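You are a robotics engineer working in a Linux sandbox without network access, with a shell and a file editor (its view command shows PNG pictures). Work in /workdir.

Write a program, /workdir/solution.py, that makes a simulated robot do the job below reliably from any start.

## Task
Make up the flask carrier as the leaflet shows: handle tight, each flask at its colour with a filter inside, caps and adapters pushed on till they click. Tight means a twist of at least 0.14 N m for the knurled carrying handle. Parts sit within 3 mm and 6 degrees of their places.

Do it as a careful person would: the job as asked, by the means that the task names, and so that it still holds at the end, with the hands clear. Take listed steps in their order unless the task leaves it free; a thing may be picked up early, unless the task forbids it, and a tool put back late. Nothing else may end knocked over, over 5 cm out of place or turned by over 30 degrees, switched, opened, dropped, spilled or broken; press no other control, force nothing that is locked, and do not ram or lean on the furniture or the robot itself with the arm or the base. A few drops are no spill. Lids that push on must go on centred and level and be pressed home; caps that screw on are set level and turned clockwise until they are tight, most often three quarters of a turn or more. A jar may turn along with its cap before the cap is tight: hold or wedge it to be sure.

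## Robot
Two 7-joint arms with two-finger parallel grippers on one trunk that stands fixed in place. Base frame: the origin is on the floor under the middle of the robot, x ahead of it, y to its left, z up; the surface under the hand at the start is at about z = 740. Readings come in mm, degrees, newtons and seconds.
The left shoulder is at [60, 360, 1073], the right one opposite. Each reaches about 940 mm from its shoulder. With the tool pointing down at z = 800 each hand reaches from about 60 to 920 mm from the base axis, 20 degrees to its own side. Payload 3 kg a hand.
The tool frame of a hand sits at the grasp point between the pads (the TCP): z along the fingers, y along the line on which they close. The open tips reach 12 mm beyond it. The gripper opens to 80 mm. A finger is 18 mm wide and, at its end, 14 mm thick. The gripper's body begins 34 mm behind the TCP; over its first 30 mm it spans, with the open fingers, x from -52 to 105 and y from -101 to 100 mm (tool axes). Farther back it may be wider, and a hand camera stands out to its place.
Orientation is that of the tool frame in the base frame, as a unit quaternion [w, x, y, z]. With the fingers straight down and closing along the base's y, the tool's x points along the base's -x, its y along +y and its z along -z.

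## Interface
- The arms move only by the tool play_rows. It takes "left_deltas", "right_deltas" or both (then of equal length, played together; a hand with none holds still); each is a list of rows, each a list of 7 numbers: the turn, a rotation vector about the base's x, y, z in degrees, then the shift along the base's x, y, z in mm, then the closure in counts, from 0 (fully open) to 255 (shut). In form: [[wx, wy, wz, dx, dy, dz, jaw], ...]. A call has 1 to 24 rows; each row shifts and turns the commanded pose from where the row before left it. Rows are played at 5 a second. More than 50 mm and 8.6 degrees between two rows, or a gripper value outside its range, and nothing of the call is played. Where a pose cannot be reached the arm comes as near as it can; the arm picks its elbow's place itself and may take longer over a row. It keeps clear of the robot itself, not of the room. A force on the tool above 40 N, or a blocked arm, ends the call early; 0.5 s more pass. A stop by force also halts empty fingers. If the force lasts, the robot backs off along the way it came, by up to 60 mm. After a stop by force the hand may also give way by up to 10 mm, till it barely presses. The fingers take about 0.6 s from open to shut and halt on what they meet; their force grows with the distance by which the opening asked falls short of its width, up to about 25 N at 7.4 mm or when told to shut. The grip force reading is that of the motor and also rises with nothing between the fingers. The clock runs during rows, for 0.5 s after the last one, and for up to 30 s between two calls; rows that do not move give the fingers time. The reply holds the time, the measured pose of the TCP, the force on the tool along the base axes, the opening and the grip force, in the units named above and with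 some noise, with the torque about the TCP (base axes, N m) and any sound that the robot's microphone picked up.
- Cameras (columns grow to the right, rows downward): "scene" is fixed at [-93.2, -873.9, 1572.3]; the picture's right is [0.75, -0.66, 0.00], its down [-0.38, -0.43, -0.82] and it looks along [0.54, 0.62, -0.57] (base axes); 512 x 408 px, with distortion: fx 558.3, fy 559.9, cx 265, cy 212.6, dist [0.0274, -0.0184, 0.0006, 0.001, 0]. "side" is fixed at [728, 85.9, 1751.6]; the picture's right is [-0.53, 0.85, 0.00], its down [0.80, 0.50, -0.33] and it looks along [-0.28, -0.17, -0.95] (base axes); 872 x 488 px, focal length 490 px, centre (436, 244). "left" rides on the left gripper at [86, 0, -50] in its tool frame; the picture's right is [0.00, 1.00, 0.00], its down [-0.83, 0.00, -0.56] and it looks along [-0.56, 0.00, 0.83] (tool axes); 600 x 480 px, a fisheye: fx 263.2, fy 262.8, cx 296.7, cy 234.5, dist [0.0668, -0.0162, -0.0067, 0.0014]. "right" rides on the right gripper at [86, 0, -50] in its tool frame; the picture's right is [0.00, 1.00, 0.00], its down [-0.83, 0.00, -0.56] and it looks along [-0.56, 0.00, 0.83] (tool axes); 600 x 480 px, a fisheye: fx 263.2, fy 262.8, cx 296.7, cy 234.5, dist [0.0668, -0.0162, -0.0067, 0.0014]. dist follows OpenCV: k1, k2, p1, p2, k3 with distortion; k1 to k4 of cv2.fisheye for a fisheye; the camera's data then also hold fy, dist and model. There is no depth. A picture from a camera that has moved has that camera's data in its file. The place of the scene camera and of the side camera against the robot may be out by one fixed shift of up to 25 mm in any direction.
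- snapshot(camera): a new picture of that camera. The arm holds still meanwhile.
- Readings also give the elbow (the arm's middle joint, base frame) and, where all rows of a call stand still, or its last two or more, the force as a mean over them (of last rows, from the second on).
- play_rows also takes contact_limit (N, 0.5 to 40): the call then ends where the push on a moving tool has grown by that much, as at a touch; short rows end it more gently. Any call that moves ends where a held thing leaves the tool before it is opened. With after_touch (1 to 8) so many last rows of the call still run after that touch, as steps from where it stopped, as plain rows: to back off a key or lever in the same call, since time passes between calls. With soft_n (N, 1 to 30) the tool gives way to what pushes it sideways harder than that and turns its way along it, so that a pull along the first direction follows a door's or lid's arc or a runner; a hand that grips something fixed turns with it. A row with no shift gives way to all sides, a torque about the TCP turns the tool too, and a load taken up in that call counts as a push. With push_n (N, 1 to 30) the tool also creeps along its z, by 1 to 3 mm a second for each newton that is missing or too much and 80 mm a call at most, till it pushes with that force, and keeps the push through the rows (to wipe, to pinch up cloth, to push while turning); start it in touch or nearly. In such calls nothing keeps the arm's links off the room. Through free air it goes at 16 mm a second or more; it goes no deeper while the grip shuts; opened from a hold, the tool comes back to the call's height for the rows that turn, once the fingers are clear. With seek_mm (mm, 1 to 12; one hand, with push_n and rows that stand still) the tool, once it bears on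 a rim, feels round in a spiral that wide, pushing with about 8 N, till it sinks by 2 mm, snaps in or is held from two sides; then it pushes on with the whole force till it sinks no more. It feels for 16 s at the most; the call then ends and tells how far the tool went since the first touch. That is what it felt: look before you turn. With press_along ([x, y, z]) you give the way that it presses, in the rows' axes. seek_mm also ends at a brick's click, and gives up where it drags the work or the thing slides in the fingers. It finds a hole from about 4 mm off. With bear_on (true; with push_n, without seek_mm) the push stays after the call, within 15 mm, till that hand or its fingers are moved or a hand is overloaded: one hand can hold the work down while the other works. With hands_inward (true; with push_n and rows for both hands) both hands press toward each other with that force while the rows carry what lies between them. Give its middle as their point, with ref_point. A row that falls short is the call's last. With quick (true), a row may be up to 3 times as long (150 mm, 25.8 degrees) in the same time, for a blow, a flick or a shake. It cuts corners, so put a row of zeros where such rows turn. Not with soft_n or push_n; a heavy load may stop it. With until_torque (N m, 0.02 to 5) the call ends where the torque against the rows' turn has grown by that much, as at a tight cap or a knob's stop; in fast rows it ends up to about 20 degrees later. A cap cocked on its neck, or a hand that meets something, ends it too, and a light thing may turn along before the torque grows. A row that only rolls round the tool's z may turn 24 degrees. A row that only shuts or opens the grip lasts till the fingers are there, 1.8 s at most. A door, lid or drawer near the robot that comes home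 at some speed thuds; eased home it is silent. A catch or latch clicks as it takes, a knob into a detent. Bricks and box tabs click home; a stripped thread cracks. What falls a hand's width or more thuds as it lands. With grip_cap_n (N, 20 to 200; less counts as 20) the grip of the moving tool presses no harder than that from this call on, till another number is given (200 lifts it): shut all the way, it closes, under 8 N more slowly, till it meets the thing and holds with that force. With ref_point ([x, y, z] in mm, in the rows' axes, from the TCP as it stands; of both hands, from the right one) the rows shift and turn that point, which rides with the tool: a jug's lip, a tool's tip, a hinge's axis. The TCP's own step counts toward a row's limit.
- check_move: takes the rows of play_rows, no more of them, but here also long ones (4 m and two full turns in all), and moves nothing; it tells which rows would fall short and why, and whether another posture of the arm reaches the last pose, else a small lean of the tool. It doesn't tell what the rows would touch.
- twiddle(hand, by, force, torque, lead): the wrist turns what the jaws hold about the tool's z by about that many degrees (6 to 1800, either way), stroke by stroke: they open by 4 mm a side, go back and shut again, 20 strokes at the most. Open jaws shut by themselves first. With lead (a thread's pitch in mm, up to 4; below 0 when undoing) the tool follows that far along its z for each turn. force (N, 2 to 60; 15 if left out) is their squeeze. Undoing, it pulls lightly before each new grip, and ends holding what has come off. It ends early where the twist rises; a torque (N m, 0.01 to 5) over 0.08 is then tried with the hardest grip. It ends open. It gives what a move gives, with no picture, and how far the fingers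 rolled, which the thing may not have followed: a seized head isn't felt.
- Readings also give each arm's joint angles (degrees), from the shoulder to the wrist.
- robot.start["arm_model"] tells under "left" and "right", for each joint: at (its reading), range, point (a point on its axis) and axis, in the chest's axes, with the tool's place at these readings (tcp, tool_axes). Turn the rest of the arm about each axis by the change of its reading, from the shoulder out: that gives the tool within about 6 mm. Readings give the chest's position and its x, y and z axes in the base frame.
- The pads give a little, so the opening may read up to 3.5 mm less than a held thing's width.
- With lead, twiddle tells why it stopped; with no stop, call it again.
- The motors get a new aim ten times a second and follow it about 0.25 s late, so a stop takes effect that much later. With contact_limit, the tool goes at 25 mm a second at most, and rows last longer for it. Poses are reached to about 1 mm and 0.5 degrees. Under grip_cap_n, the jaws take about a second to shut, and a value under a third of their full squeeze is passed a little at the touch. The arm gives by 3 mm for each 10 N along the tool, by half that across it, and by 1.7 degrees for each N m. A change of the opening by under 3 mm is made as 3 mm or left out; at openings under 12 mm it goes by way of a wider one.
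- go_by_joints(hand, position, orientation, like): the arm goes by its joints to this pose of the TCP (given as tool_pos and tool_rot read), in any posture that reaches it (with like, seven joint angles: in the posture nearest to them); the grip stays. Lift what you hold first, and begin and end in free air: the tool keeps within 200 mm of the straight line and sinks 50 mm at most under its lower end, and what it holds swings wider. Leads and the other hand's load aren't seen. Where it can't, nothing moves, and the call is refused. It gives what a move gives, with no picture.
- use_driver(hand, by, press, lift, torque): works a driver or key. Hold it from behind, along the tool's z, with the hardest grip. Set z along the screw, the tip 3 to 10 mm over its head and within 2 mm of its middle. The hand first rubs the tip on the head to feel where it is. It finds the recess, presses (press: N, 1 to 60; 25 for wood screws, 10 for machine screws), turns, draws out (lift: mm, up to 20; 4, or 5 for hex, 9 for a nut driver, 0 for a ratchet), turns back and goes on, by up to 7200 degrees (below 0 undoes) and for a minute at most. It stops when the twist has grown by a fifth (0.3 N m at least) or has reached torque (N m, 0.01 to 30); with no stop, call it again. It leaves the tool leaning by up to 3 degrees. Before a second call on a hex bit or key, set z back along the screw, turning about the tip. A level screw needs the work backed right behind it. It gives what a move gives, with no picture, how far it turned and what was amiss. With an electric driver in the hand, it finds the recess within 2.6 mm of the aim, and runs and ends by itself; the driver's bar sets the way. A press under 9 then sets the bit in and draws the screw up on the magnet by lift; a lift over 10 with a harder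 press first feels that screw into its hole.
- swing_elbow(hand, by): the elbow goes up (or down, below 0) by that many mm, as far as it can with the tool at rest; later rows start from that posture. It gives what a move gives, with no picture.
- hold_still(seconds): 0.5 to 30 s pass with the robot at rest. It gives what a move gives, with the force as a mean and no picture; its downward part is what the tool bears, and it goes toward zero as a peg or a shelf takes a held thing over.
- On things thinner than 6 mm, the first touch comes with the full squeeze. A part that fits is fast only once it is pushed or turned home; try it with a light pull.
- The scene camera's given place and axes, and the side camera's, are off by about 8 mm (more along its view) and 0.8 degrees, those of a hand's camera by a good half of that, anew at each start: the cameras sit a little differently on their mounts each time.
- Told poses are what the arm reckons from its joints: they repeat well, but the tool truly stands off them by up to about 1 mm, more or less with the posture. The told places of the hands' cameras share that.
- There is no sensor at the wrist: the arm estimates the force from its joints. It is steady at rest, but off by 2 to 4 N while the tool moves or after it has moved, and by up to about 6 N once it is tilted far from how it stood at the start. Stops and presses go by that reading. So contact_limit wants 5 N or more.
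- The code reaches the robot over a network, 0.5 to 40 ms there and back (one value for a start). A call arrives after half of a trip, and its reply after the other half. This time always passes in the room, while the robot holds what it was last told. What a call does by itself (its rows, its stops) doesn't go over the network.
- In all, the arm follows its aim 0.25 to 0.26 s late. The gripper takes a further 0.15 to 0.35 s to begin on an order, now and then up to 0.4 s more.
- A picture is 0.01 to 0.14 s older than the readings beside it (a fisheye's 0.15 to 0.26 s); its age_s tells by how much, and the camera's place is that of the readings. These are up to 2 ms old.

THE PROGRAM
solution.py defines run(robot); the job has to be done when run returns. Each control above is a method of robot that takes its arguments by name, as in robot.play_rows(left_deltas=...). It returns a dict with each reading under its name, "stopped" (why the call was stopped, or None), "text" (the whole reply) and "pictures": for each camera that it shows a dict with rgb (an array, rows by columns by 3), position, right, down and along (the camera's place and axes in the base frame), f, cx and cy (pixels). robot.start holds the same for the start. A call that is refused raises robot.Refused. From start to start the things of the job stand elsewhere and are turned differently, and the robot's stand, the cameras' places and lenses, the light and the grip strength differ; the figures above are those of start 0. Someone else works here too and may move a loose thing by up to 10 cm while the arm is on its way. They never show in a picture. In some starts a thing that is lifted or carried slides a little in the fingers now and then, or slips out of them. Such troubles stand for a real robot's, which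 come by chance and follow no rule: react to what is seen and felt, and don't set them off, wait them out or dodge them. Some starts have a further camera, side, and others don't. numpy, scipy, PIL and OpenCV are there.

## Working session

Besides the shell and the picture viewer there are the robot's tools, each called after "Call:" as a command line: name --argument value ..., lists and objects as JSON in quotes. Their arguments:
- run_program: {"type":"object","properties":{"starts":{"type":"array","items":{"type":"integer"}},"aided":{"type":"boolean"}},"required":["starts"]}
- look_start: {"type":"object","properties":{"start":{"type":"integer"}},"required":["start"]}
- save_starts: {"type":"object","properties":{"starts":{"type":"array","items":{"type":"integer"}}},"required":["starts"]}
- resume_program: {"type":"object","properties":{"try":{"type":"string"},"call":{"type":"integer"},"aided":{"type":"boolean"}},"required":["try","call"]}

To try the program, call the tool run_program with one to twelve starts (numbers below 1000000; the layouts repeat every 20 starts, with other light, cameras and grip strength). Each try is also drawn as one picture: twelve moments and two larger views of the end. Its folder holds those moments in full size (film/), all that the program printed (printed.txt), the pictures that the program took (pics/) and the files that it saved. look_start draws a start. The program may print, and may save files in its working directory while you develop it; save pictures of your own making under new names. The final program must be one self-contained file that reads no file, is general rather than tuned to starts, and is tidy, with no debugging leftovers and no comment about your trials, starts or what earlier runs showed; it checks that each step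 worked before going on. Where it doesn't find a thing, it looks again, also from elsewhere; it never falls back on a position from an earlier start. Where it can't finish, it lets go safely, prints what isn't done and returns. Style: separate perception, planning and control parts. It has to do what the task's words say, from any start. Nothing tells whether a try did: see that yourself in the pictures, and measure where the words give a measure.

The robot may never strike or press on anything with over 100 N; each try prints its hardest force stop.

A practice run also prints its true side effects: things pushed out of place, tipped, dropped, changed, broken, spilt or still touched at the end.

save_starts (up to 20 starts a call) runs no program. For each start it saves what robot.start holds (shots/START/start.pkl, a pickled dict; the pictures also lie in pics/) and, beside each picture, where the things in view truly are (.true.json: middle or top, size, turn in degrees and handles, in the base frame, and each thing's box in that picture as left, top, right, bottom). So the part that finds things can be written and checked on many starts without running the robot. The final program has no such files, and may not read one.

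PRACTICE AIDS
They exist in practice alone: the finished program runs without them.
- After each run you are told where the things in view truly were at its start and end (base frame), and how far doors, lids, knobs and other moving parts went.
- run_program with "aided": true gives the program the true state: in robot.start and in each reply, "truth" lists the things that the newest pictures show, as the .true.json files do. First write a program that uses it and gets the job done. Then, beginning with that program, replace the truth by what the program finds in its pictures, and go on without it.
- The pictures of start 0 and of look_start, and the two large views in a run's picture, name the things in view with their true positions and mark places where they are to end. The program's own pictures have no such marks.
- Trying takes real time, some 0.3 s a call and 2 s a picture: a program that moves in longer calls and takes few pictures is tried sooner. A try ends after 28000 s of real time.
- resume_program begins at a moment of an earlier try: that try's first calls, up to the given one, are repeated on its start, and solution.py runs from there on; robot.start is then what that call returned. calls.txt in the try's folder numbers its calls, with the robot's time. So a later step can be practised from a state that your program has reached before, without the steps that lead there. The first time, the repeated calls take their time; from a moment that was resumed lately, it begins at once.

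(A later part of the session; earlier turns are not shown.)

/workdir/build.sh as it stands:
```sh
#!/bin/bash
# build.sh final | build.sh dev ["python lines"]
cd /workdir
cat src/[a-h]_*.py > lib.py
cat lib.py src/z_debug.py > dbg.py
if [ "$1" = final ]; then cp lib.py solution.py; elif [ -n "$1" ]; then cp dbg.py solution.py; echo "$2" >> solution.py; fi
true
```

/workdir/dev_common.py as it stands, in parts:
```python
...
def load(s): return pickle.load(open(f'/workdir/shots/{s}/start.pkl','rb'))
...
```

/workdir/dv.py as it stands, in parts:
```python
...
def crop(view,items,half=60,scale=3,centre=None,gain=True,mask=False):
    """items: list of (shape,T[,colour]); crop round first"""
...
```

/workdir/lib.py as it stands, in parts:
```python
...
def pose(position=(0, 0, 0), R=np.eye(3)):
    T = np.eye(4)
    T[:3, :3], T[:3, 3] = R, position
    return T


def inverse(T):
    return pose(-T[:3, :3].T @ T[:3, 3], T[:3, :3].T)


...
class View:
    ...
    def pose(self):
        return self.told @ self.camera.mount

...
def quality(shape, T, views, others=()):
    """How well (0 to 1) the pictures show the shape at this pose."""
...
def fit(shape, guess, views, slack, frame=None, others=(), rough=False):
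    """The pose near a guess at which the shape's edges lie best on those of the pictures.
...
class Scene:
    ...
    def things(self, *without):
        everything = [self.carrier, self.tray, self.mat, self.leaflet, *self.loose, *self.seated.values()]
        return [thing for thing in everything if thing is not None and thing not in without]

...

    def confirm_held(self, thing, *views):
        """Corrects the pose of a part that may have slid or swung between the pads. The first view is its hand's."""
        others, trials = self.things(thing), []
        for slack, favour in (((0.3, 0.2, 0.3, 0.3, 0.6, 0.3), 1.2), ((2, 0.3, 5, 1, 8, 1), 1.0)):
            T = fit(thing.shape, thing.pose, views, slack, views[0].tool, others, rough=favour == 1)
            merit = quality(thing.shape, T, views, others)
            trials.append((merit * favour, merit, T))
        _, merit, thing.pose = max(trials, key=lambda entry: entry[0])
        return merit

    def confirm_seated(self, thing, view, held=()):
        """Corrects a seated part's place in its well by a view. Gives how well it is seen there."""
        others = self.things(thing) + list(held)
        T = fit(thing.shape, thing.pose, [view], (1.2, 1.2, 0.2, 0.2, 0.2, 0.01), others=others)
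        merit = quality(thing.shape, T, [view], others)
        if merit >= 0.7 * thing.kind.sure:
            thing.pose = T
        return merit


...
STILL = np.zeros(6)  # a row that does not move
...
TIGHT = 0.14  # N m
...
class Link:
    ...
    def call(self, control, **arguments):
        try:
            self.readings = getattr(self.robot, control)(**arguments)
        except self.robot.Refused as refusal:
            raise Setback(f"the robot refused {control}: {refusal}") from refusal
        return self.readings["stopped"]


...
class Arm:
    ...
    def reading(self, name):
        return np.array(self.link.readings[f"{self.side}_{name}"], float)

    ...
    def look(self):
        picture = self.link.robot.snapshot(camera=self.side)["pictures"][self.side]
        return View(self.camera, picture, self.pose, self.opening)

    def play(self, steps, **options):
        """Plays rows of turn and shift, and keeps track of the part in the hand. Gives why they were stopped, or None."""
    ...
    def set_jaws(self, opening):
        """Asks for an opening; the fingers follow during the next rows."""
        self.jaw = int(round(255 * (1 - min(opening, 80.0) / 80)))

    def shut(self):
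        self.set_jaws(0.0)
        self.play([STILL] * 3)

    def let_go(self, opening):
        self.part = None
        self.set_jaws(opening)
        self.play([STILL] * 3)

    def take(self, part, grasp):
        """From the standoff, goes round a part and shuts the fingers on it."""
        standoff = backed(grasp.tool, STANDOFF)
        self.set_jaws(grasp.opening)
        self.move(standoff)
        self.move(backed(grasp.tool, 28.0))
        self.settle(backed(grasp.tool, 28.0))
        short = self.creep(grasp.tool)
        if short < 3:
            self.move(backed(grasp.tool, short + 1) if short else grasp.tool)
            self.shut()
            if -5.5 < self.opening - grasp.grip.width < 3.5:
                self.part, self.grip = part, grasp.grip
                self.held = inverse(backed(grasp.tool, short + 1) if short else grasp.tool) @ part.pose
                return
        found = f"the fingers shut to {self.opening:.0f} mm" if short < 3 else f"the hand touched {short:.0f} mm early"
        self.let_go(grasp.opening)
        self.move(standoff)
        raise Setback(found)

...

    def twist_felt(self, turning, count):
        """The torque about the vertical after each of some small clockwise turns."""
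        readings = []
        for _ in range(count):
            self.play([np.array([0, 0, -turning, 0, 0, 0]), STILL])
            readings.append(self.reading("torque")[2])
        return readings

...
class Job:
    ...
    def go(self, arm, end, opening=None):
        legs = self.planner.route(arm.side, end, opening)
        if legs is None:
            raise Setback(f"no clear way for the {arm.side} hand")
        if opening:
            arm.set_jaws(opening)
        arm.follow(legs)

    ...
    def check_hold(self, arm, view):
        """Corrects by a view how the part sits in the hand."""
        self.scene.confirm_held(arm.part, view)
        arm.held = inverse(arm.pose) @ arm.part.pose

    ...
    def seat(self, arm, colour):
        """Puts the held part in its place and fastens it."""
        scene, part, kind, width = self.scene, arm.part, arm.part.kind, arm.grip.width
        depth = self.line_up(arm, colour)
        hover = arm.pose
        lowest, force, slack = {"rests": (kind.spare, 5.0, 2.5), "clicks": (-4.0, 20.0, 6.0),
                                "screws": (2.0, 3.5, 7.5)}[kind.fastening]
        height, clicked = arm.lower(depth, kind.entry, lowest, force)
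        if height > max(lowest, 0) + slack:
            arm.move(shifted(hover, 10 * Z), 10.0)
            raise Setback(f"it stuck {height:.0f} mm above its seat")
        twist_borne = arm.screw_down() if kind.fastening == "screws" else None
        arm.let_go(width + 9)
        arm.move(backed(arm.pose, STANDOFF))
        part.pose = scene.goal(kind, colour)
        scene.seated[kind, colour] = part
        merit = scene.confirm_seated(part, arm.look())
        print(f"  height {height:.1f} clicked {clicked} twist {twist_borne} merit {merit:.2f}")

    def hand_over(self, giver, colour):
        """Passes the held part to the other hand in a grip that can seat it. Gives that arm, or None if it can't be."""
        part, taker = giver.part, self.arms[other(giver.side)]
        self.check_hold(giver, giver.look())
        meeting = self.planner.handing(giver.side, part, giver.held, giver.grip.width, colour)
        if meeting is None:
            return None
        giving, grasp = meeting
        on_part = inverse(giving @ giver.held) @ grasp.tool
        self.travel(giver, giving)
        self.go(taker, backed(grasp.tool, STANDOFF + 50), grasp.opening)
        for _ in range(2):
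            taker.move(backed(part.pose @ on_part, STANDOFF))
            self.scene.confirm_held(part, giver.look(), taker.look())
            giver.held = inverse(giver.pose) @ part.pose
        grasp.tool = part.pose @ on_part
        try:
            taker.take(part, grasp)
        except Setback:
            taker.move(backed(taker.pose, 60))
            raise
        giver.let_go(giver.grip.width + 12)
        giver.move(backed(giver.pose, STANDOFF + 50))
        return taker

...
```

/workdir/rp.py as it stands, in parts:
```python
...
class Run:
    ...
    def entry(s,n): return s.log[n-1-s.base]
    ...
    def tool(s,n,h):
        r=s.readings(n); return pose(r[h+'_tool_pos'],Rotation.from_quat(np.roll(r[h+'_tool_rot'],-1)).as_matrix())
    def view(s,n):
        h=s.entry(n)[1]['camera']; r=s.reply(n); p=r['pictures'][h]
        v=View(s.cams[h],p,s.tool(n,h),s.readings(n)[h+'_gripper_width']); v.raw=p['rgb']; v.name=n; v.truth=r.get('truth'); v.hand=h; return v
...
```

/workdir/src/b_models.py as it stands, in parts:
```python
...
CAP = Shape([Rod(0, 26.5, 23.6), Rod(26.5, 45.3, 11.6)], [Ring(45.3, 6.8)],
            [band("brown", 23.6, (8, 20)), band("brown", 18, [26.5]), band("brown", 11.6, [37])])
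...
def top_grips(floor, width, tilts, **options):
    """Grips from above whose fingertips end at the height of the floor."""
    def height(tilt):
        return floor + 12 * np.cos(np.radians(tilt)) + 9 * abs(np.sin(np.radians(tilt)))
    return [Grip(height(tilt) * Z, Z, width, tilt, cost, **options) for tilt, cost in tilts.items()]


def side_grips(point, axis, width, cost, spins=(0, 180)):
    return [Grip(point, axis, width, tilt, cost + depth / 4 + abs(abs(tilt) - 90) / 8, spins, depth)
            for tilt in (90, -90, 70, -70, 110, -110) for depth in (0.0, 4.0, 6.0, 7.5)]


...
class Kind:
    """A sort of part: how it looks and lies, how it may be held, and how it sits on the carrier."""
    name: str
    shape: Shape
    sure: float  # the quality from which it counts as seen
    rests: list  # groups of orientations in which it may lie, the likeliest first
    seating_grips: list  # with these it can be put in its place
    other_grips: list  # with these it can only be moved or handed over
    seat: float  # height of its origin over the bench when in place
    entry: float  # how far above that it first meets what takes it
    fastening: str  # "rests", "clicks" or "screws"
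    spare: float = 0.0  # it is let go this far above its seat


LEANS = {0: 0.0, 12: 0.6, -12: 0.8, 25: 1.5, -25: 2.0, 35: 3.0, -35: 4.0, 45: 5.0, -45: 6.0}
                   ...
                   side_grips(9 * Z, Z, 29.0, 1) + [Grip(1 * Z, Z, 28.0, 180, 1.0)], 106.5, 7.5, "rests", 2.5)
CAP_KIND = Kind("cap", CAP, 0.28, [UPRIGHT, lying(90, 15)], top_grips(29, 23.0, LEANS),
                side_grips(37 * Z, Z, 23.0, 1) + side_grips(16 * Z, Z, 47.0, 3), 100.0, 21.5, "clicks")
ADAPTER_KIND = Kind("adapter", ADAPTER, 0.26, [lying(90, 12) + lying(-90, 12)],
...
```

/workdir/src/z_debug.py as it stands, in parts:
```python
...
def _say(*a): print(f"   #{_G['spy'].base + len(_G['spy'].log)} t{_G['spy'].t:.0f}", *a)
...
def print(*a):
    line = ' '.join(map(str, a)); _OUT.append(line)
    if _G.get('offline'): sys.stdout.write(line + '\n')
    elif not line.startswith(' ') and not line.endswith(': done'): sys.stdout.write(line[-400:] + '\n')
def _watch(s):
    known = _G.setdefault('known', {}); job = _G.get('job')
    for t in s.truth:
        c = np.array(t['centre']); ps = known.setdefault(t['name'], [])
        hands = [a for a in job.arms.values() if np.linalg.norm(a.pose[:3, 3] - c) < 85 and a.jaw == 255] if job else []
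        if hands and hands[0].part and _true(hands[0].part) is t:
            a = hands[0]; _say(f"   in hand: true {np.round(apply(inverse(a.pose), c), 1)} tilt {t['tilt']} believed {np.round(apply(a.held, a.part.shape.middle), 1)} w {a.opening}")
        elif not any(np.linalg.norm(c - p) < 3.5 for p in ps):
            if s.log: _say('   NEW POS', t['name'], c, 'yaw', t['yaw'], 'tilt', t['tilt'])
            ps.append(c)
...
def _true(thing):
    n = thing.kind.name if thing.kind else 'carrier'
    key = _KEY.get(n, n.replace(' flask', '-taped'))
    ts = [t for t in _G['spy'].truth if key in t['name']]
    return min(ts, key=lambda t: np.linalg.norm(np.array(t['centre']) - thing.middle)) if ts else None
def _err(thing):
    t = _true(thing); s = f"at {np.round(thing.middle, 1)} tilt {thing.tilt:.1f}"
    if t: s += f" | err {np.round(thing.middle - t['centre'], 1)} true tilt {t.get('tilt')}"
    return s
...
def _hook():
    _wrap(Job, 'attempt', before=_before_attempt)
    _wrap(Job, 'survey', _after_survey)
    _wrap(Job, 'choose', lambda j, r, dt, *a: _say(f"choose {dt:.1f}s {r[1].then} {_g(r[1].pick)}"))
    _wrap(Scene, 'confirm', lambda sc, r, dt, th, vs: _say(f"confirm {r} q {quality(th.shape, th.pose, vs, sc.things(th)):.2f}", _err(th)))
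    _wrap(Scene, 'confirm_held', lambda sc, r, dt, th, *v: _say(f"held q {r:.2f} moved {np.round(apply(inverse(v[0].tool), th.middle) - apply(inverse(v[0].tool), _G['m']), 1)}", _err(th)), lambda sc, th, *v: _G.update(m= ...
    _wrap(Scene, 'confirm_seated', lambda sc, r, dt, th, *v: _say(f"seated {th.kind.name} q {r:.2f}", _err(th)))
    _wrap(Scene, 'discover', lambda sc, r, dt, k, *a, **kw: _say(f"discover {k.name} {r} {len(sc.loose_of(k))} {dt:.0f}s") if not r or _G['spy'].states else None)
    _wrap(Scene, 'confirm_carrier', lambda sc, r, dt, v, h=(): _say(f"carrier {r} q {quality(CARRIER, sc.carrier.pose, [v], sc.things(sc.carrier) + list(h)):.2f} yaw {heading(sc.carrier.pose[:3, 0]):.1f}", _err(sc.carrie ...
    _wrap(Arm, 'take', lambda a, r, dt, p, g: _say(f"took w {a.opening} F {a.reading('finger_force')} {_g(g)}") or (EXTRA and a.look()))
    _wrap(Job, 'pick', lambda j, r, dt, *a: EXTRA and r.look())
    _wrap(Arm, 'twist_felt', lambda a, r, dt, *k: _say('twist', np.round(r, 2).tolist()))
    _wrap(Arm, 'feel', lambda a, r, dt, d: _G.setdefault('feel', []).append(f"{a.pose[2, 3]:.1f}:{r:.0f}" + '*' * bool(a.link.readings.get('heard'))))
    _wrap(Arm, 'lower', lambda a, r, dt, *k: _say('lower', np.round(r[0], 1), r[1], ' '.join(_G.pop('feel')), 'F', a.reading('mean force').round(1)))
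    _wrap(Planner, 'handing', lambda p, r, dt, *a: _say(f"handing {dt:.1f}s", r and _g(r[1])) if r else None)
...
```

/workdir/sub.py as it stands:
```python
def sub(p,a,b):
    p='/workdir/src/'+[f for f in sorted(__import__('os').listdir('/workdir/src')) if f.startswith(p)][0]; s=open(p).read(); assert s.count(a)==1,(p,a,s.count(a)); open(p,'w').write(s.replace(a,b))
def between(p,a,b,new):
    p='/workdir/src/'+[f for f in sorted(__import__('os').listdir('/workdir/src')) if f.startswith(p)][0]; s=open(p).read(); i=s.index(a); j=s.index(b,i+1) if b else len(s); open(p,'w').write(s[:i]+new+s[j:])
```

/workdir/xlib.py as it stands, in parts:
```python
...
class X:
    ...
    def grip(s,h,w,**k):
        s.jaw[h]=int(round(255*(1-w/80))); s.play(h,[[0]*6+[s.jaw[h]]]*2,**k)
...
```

```bash
cd /workdir; for s in 1 2 3; do echo "=== $s"; sed -n '/state .*cap at red/,$p' runs/014_start$s/printed.txt | grep -v "discover\|choose\|shut to\|== state" | cut -c1-230 | head -24; done
```

```text
=== 1
   #357 t575 confirm True q 0.48 at [522.3  91.7 768.5] tilt 0.1 | err [ 71.3 -21.3  -0.5] true tilt 0
   #365 t584 took w 20.4 F 20.7 left tilt -12 pt [ 0.  0. 43.] depth 0.0 open 41.0 yaw -45 lean 12 cost 1.6
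   #366 t584    in hand: true [ 60.  -34.9  33.5] tilt 0 believed [-4.2 -0.  19.5] w 20.4
   #370 t589 held q 0.34 moved [0.2 0.1 0.4] at [435.7 -41.5 928.5] tilt 0.1 | err [ -15.3 -154.5  159.5] true tilt 0
   #370 t589 carrier True q 0.78 yaw -0.2 at [543.2 -43.4 758. ] tilt 0.0 | err [ 0.2  0.6 -0. ] true tilt 0
   #370 t589 seated red flask q 0.35 at [435.2 -42.9 800.9] tilt 0.1 | err [ 0.2 -0.9 -0.1] true tilt 0
   #372 t591 held q 0.34 moved [0.  0.2 0.2] at [435.5 -43.2 896.1] tilt 0.1 | err [ -15.5 -156.2  127.1] true tilt 0
   #372 t591 carrier True q 0.80 yaw -0.6 at [543.2 -44.6 758. ] tilt 0.0 | err [ 0.2 -0.6 -0. ] true tilt 0
   #372 t591 seated red flask q 0.45 at [435.4 -43.  800.9] tilt 0.1 | err [ 0.4 -1.  -0.1] true tilt 0
   #388 t609 [play_rows] stopped=None heard=snap
   #391 t612 lower 0.3 True 909.4:0 907.2:0 904.9:1 903.9:1 901.6:1 899.1:1 896.3:2 892.6:4 888.5:4 885.5:-1 884.9:2 884.8:5 884.8:7 884.6:9 883.6:10* 883.5:13 883.5:17 883.5:6 F [-0.5 -1.   5.5]
   #394 t615 seated cap q 0.52 at [434.5 -43.4 862.7] tilt 0.0 | err [ -16.5 -156.4   93.7] true tilt 0
  height 0.3 clicked True twist None merit 0.52
cap at red: done
   #396 t619 confirm True q 0.51 at [524.8 192.  768.3] tilt 0.3 | err [ 0.8 -0.  -0.7] true tilt 0
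   #411 t642 confirm True q 0.53 at [524.7 192.1 768.4] tilt 0.3 | err [ 0.7  0.1 -0.6] true tilt 0
   #429 t668 confirm True q 0.52 at [524.5 191.7 768.5] tilt 0.4 | err [ 0.5 -0.3 -0.5] true tilt 0
   #447 t694 confirm True q 0.50 at [524.7 191.5 768.5] tilt 0.4 | err [ 0.7  0.5 -0.5] true tilt 0
   #465 t719 confirm True q 0.51 at [524.5 191.1 768.5] tilt 0.3 | err [ 0.5  0.1 -0.5] true tilt 0
   #481 t743 confirm True q 0.51 at [524.1 190.8 768.3] tilt 0.3 | err [ 0.1 -0.2 -0.7] true tilt 0
   #496 t766 confirm True q 0.48 at [524.2 190.2 768.3] tilt 0.3 | err [ 0.2  0.2 -0.7] true tilt 0
   #514 t791 confirm True q 0.49 at [524.1 190.2 768. ] tilt 0.7 | err [ 0.1  0.2 -1. ] true tilt 0
   #531 t816 confirm True q 0.48 at [524.3 189.9 768.3] tilt 0.3 | err [ 0.3 -0.1 -0.7] true tilt 0
   #549 t842 confirm True q 0.51 at [524.  190.4 768.4] tilt 0.4 | err [-0.   0.4 -0.6] true tilt 0
=== 2
   #353 t583 confirm True q 0.44 at [606.2 147.6 768.3] tilt 0.8 | err [89.2 33.6  1.3] true tilt 11
   #371 t607 confirm True q 0.44 at [606.7 147.8 768.5] tilt 0.5 | err [89.7 33.8  1.5] true tilt 11
   #389 t632 confirm True q 0.43 at [606.8 147.4 768.3] tilt 0.6 | err [89.8 33.4  1.3] true tilt 11
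   #406 t656 confirm True q 0.45 at [606.7 147.7 768.2] tilt 0.2 | err [89.7 33.7  1.2] true tilt 11
   #424 t681 confirm True q 0.44 at [606.2 146.9 768.4] tilt 0.6 | err [89.2 32.9  1.4] true tilt 11
   #442 t706 confirm True q 0.44 at [606.  145.8 768.7] tilt 0.5 | err [89.  32.8  1.7] true tilt 11
   #450 t715 took w 17.6 F 42.9 left tilt 0 pt [ 0.  0. 41.] depth 0.0 open 41.0 yaw -15 lean 1 cost 2.0
   #455 t720 held q 0.20 moved [-0.2  0.1 -0.1] at [534.6 -86.3 929.6] tilt 0.2 | err [  17.6 -199.3  162.6] true tilt 11
   #455 t720 carrier True q 0.73 yaw 28.0 at [630.9 -36.7 758. ] tilt 0.0 | err [-1.1 -1.7 -0. ] true tilt 0
   #455 t720 seated red flask q 0.44 at [536.1 -88.1 800.9] tilt 0.1 | err [ 0.1 -2.1 -0.1] true tilt 0
   #457 t721 held q 0.23 moved [-0.2  0.1 -0.1] at [535.7 -87.7 896.3] tilt 0.3 | err [  18.7 -200.7  129.3] true tilt 11
   #457 t721 carrier True q 0.71 yaw 28.1 at [631.1 -37.  758. ] tilt 0.0 | err [-0.9 -2.  -0. ] true tilt 0
   #457 t721 seated red flask q 0.49 at [536.3 -88.6 800.9] tilt 0.1 | err [ 0.3 -2.6 -0.1] true tilt 0
   #467 t732 lower 22.5 False 905.9:-1 904.4:-1 903.5:3 903.4:6 903.3:8 903.5:4 F [-0.6 -0.3  4.2]
cap at red: it stuck 23 mm above its seat
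   #470 t735 held q 0.18 moved [-0.2  0.  -0.1] at [536.4 -88.6 929.8] tilt 0.1 | err [  19.4 -201.6  162.8] true tilt 11
   #470 t735 carrier True q 0.73 yaw 28.0 at [631.2 -36.7 758. ] tilt 0.0 | err [-0.8 -1.7 -0. ] true tilt 0
   #470 t735 seated red flask q 0.42 at [536.3 -88.2 800.9] tilt 0.1 | err [ 0.3 -2.2 -0.1] true tilt 0
   #472 t736 held q 0.22 moved [-0.2 -0.1 -0.1] at [536.7 -89.2 896. ] tilt 0.2 | err [  19.7 -202.2  129. ] true tilt 11
   #472 t736 carrier True q 0.72 yaw 28.0 at [631.3 -36.9 758. ] tilt 0.0 | err [-0.7 -1.9 -0. ] true tilt 0
   #472 t736 seated red flask q 0.49 at [536.5 -88.4 801. ] tilt 0.1 | err [ 0.5 -2.4 -0. ] true tilt 0
   #481 t746 lower 22.7 False 906.9:-1 904.7:-1 903.5:2 903.5:5 903.3:9 903.4:5 F [-0.4 -0.8  4.6]
cap at red: it stuck 23 mm above its seat
   #484 t749 held q 0.19 moved [-0.1  0.1 -0.1] at [536.4 -88.  929.6] tilt 0.3 | err [  19.4 -201.   162.6] true tilt 11
=== 3
   #359 t586 confirm True q 0.47 at [520.2 221.2 767.9] tilt 0.7 | err [ 72.2 -70.8  -1.1] true tilt 0
   #367 t596 took w 19.1 F 22.8 left tilt -12 pt [ 0.  0. 43.] depth 0.0 open 41.0 yaw -15 lean 13 cost 1.9
   #372 t602 held q 0.41 moved [-9.4 -0.5 -0. ] at [ 500.6 -118.3  928. ] tilt 21.6 | err [  81.6 -344.3  159. ] true tilt 0
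   #372 t602 carrier True q 0.78 yaw 57.2 at [553.1 -20.2 758. ] tilt 0.0 | err [-0.9 -0.2 -0. ] true tilt 0
   #372 t602 seated red flask q 0.25 at [ 495.4 -111.3  800.9] tilt 0.1 | err [-0.6 -0.3 -0.1] true tilt 0
   #374 t605 held q 0.51 moved [-2.6  0.3  2.5] at [ 495.5 -112.4  892. ] tilt 8.8 | err [  76.5 -338.4  123. ] true tilt 0
   #374 t605 carrier True q 0.54 yaw 57.2 at [552.5 -20.9 758. ] tilt 0.0 | err [-1.5 -0.9 -0. ] true tilt 0
   #374 t605 seated red flask q 0.05 at [ 494.8 -112.   800.9] tilt 0.1 | err [-1.2 -1.  -0.1] true tilt 0
   #386 t618 lower 20.5 False 916.4:-1 914.3:-0 912.2:-1 910.5:-0 910.4:3 910.4:8 910.3:9 910.4:6 F [ 0.  -0.1  5.5]
cap at red: it stuck 21 mm above its seat
   #390 t623 held q 0.55 moved [ 0.3 -0.3  0.2] at [ 495.  -111.   929.5] tilt 0.5 | err [  76.  -337.   160.5] true tilt 0
   #390 t623 carrier True q 0.51 yaw 57.3 at [552.6 -20.6 758. ] tilt 0.0 | err [-1.4 -0.6 -0. ] true tilt 0
   #390 t623 seated red flask q 0.00 at [ 495.1 -111.8  800.9] tilt 0.1 | err [-0.9 -0.8 -0.1] true tilt 0
   #392 t624 held q 0.59 moved [ 0.2 -0.2  0.1] at [ 494.7 -111.   896.6] tilt 0.3 | err [  75.7 -337.   127.6] true tilt 0
   #392 t624 carrier True q 0.55 yaw 57.3 at [552.5 -20.4 758. ] tilt 0.0 | err [-1.5 -0.4 -0. ] true tilt 0
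   #392 t624 seated red flask q 0.00 at [ 494.9 -111.6  800.9] tilt 0.1 | err [-1.1 -0.6 -0.1] true tilt 0
   #403 t636 lower 20.7 False 915.7:-2 913.6:-3 911.5:-2 910.5:0 910.5:3 910.4:8 910.3:3 F [ 0.8 -1.   3.1]
cap at red: it stuck 21 mm above its seat
   #406 t638 held q 0.58 moved [ 0.1 -0.2 -0. ] at [ 494.8 -111.   929. ] tilt 0.3 | err [  75.8 -337.   160. ] true tilt 0
   #406 t638 carrier True q 0.48 yaw 57.3 at [553.1 -19.9 758. ] tilt 0.0 | err [-0.9  0.1 -0. ] true tilt 0
   #406 t638 seated red flask q 0.00 at [ 495.5 -111.1  800.9] tilt 0.1 | err [-0.5 -0.1 -0.1] true tilt 0
   #408 t640 held q 0.59 moved [ 0.  -0.1 -0. ] at [ 495.3 -111.2  895.6] tilt 0.3 | err [  76.3 -337.2  126.6] true tilt 0
   #408 t640 carrier True q 0.55 yaw 57.2 at [552.2 -20.4 758. ] tilt 0.0 | err [-1.8 -0.4 -0. ] true tilt 0
   #408 t640 seated red flask q 0.00 at [ 494.6 -111.6  800.9] tilt 0.1 | err [-1.4 -0.6 -0.1] true tilt 0
```

```bash
cd /workdir; cat > u1.py <<'E'
from rp import *
ims=[]
for run,ns in (('014_start1',(366,370,558,562)),('014_start2',(451,455,457,470)),('014_start3',(368,372,374,390))):
    R=Run(run)
    for n in ns:
        v=R.view(n); tilt=0 if run[-1]=='2' else -12
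        g=[g for g in CAP_KIND.seating_grips if g.tilt==tilt][0]; T=v.tool@inverse(g.tool(0))
        ims.append(crop(v,[(CAP,T)],half=55,scale=3.6))
cv2.imwrite('v/a.png',mosaic(ims,4))
E
python3 u1.py
```

```text
(no output)
```

View /workdir/v/a.png

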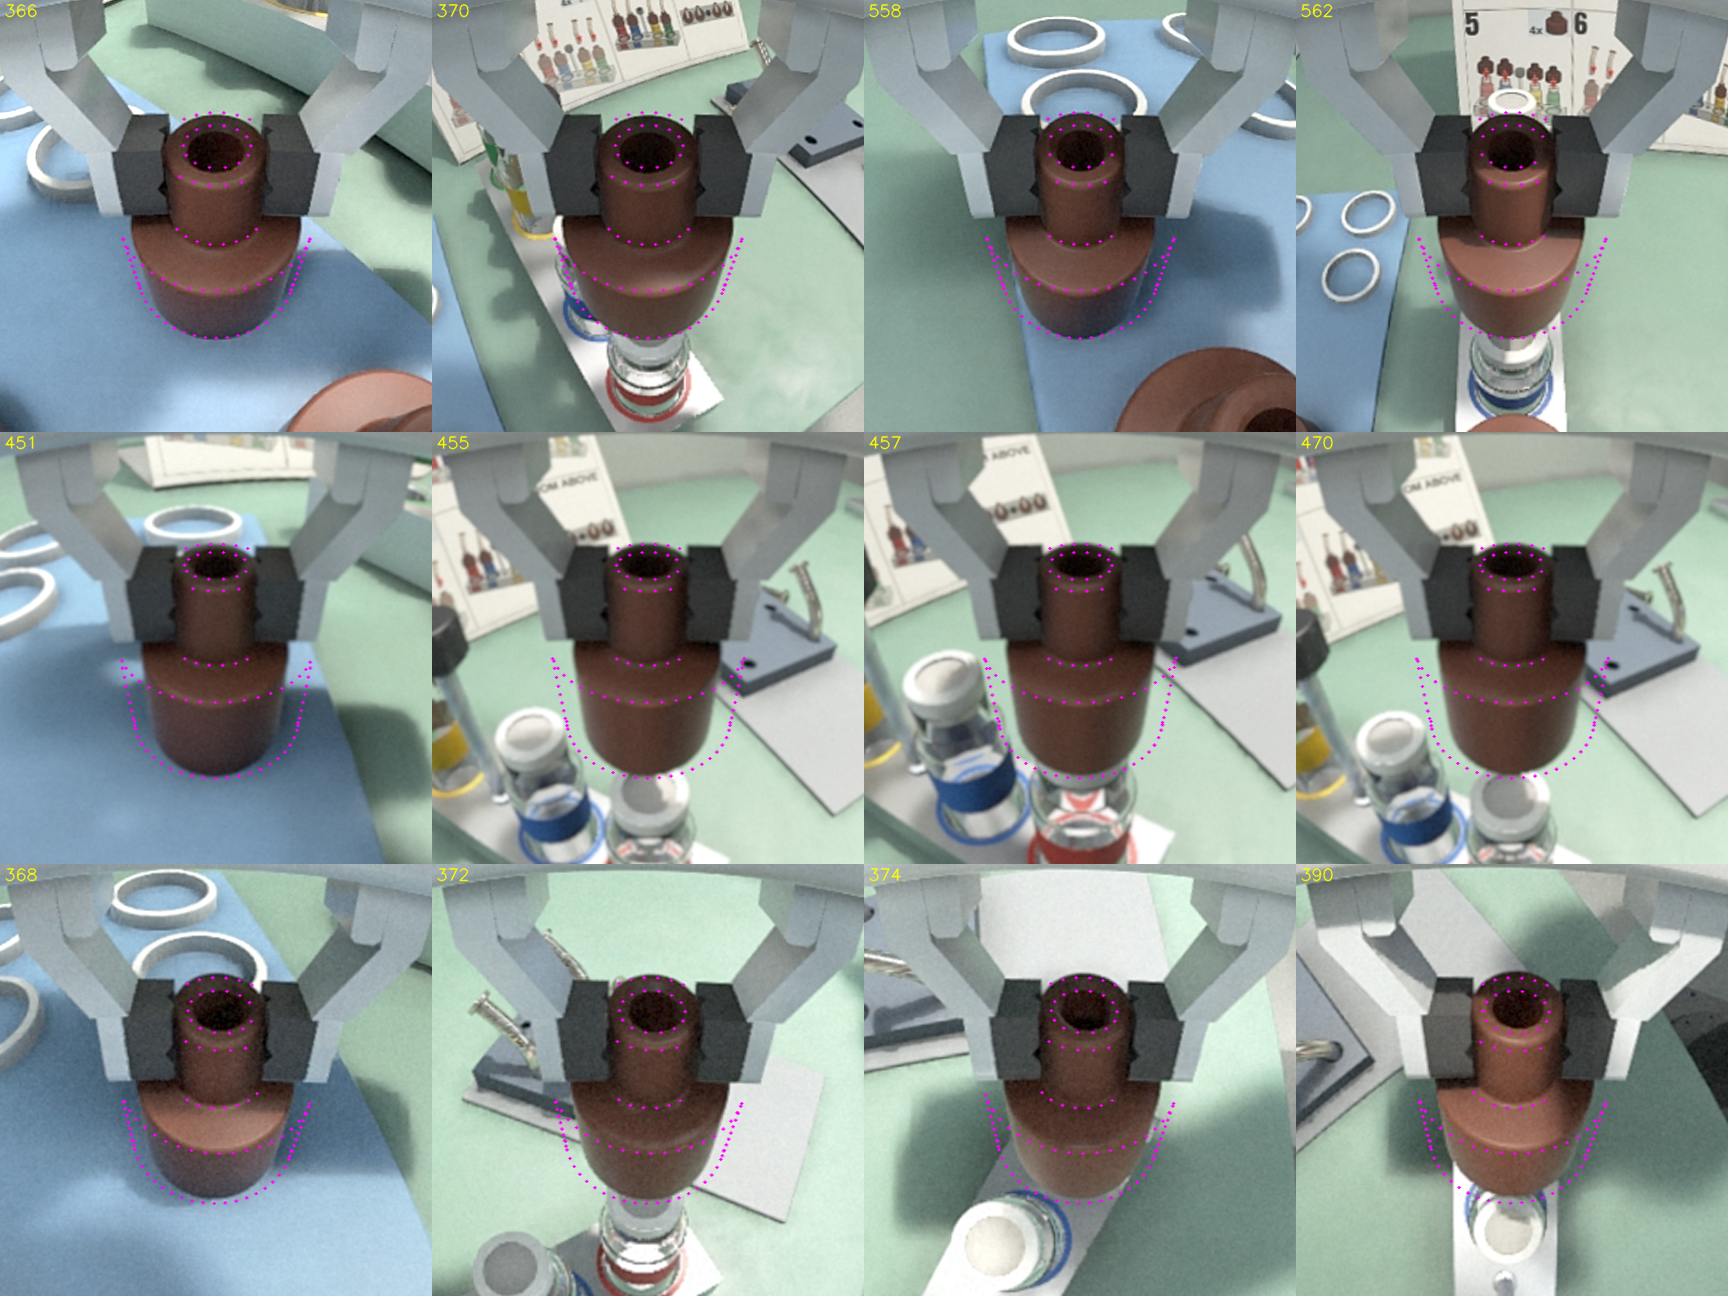

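```bash
cd /workdir; python3 - <<'E'
from sub import *
sub('a_','''    return pose(-T[:3, :3].T @ T[:3, 3], T[:3, :3].T)
''','''    return np.linalg.inv(T)


def rigid(T):
    """The true pose that is nearest to a slightly stretched one."""
    left, _, right = np.linalg.svd(T[:3, :3])
    return pose(T[:3, 3], left @ right)
''')
sub('b_','''    spare: float = 0.0  # it is let go this far above its seat
''','''    spare: float = 0.0  # it is let go this far above its seat
    squash: float = 0.0  # a soft part is pinched by only this share of its width, so that it stays round
''')
sub('b_','''top_grips(29, 23.0, LEANS),
                side_grips(37 * Z, Z, 23.0, 1) + side_grips(16 * Z, Z, 47.0, 3), 100.0, 21.5, "clicks")''','''top_grips(28, 23.0, LEANS),
                side_grips(37 * Z, Z, 23.0, 1) + side_grips(16 * Z, Z, 47.0, 3), 100.0, 21.5, "clicks", squash=0.1)''')
between('d_','    def confirm_held','    def confirm_seated','''    def confirm_held(self, thing, grip, *views):
        """Corrects the pose of a part that may have slid or swung between the pads. The first view is its hand's."""
        others, hand, trials = self.things(thing), views[0].tool, []
        narrowed = views[0].opening / grip.width if thing.kind.squash else 1.0
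        squash = hand @ np.diag([1, narrowed, 1, 1]) @ inverse(hand)
        for slack, favour in (((0.3, 0.2, 0.3, 0.3, 0.6, 0.3), 1.2), ((2, 0.3, 5, 1, 8, 1), 1.0)):
            T = fit(thing.shape, squash @ thing.pose, views, slack, hand, others, rough=favour == 1)
            merit = quality(thing.shape, T, views, others)
            trials.append((merit * favour, merit, T))
        _, merit, T = max(trials, key=lambda entry: entry[0])
        thing.pose = rigid(inverse(squash) @ T)
        return merit

''')
sub('g_','self.scene.confirm_held(arm.part, view)','self.scene.confirm_held(arm.part, arm.grip, view)')
sub('g_','self.scene.confirm_held(part, giver.look(), taker.look())','self.scene.confirm_held(part, giver.grip, giver.look(), taker.look())')
sub('z_','lambda sc, r, dt, th, *v: _say(f"held q','lambda sc, r, dt, th, g, *v: _say(f"held q')
sub('f_','''    def shut(self):
        self.set_jaws(0.0)''','''    def shut(self, opening=0.0):
        self.set_jaws(opening)''')
sub('f_','''            self.shut()
            if -5.5''','''            self.shut(grasp.grip.width * (1 - part.kind.squash) if part.kind.squash else 0.0)
            if -5.5''')
sub('z_',"< 85 and a.jaw == 255]","< 75 and a.part]")
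sub('z_',"if hands and hands[0].part and _true(hands[0].part) is t:","if hands and hands[0].part and _true(hands[0].part) is t and np.linalg.norm(hands[0].part.middle - c) < 30:")
sub('z_',"    if t: s +=","    if t and np.linalg.norm(thing.middle - t['centre']) < 40: s +=")
between('f_','    def twist_felt',None,'''    def twist_felt(self, count, enough=np.inf):
        """The torque about the vertical during some small clockwise turns, which end early once it is high enough."""
        readings = []
        while len(readings) < 3 or (len(readings) < count and np.mean(readings[-3:]) < enough):
            self.play([np.array([0, 0, -1.2, 0, 0, 0]), STILL])
            readings.append(self.reading("torque")[2])
        return np.mean(readings[-4:])

    def screw_down(self):
        """Turns the held handle clockwise till it is tight, and lets it go. Gives the twist that it last bore."""
        opening, twist_borne = self.grip.width + 12, 0.0
        self.part = None
        for _ in range(4):
            if self.link.call("twiddle", hand=self.side, by=900, force=20, torque=0.2, lead=1.5):
                idle = self.twist_felt(5)
                self.shut()
                twist_borne = self.twist_felt(8, idle + 2 * TIGHT) - idle
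                self.let_go(opening)
                if twist_borne > 1.5 * TIGHT:
                    break
        return twist_borne


''')
sub('g_','"clicks": (-4.0, 20.0, 6.0)','"clicks": (-5.0, 20.0, 6.0)')
E
cat > st.py <<'E'
import sys,pickle,glob
d=pickle.load(open(glob.glob(f'/workdir/runs/{sys.argv[1]}*')[0]+'/log.pkl','rb'))
print(' | '.join(f'{i} #{n} {name}' for i,(n,name,_) in enumerate(d['states']) if len(sys.argv)<3 or sys.argv[2] in name))
E
python3 st.py 014_start2 cap; python3 st.py 014_start1 cap; sed -n 349,353p runs/014_start2/calls.txt; ./build.sh dev "EXTRA=True; RESUME=('014_start2',9)"; python3 -c "import dbg"
```

```text
9 #349 cap at red | 10 #363 cap at red | 11 #381 cap at red | 12 #398 cap at red | 13 #416 cap at red | 14 #434 cap at red | 15 #468 cap at red | 16 #482 cap at red | 17 #497 cap at red | 18 #512 cap at red
9 #354 cap at red | 10 #394 cap at blue | 11 #403 cap at blue | 12 #421 cap at blue | 13 #439 cap at blue | 14 #457 cap at blue | 15 #473 cap at blue | 16 #488 cap at blue | 17 #506 cap at blue | 18 #523 cap at blue | 19 #541 cap at blue
349 571.7 s snapshot
350 577.9 s play_rows
351 579.2 s play_rows
352 582.6 s play_rows
353 582.6 s snapshot
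```

Call:
resume_program --try "014_start2" --call 349 --aided true

```text
start 2: the program ran to its end; ended at 1540 s after 504 calls; force stops 0; side effects: none; picture: runs/015_start2/film.png
truly, at the start (base frame, mm): flask carrier middle [633.0, -36.0, 758.0], turned 28.0 degrees; red-taped flask middle [755.0, 207.0, 799.0], turned -100.0 degrees; white filter insert middle [545.0, -269.0, 753.0], turned -90.0 degrees; blue-taped flask middle [690.0, 219.0, 799.0], turned -100.0 degrees; white filter insert middle [545.0, -340.0, 753.0], turned -90.0 degrees; yellow-taped flask middle [740.0, 125.0, 799.0], turned -100.0 degrees; white filter insert middle [623.0, -239.0, 753.0], turned 100.0 degrees; green-taped flask middle [675.0, 137.0, 799.0], turned -100.0 degrees; white filter insert middle [622.0, -302.0, 753.0], turned -112.0 degrees; knurled carrying handle middle [762.0, -305.0, 824.0], turned -90.0 degrees; brown rubber cap middle [554.0, 244.0, 769.0], turned -100.0 degrees; angled steel adapter middle [722.0, -223.0, 751.0], turned 95.0 degrees; brown rubber cap middle [517.0, 114.0, 767.0], turned 134.0 degrees; angled steel adapter middle [680.0, -347.0, 790.0], turned -90.0 degrees; brown rubber cap middle [625.0, 283.0, 767.0], turned -97.0 degrees; angled steel adapter middle [807.0, -239.0, 749.0], turned -160.0 degrees
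truly, at the end (base frame, mm): flask carrier middle [632.0, -35.0, 758.0], turned 28.0 degrees; red-taped flask middle [536.0, -86.0, 801.0], turned -101.0 degrees; blue-taped flask middle [589.0, -58.0, 801.0], turned 143.0 degrees; yellow-taped flask middle [674.0, -13.0, 801.0], turned -133.0 degrees; white filter insert middle [536.0, -87.0, 854.0], turned 145.0 degrees; green-taped flask middle [727.0, 15.0, 801.0], turned -102.0 degrees; white filter insert middle [589.0, -58.0, 854.0], turned 45.0 degrees; knurled carrying handle middle [632.0, -35.0, 834.0], turned -62.0 degrees; brown rubber cap middle [589.0, -58.0, 863.0], turned 153.0 degrees; angled steel adapter middle [721.0, -224.0, 751.0], turned 93.0 degrees; brown rubber cap middle [727.0, 15.0, 863.0], turned -4.0 degrees; angled steel adapter middle [527.0, -71.0, 911.0], turned 35.0 degrees; brown rubber cap middle [674.0, -13.0, 863.0], turned -69.0 degrees; angled steel adapter middle [682.0, -500.0, 749.0], turned -61.0 degrees; brown rubber cap middle [536.0, -86.0, 863.0], turned -118.0 degrees; angled steel adapter middle [779.0, -376.0, 749.0], turned -40.0 degrees
adapter at red: it is no longer where it was seen
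adapter at blue: the right arm did not get there: it fell short
adapter at blue: the part slipped out of the hand
Stopping: the adapter at blue could not be put in place
Not done: adapter at blue, adapter at yellow, adapter at green
```

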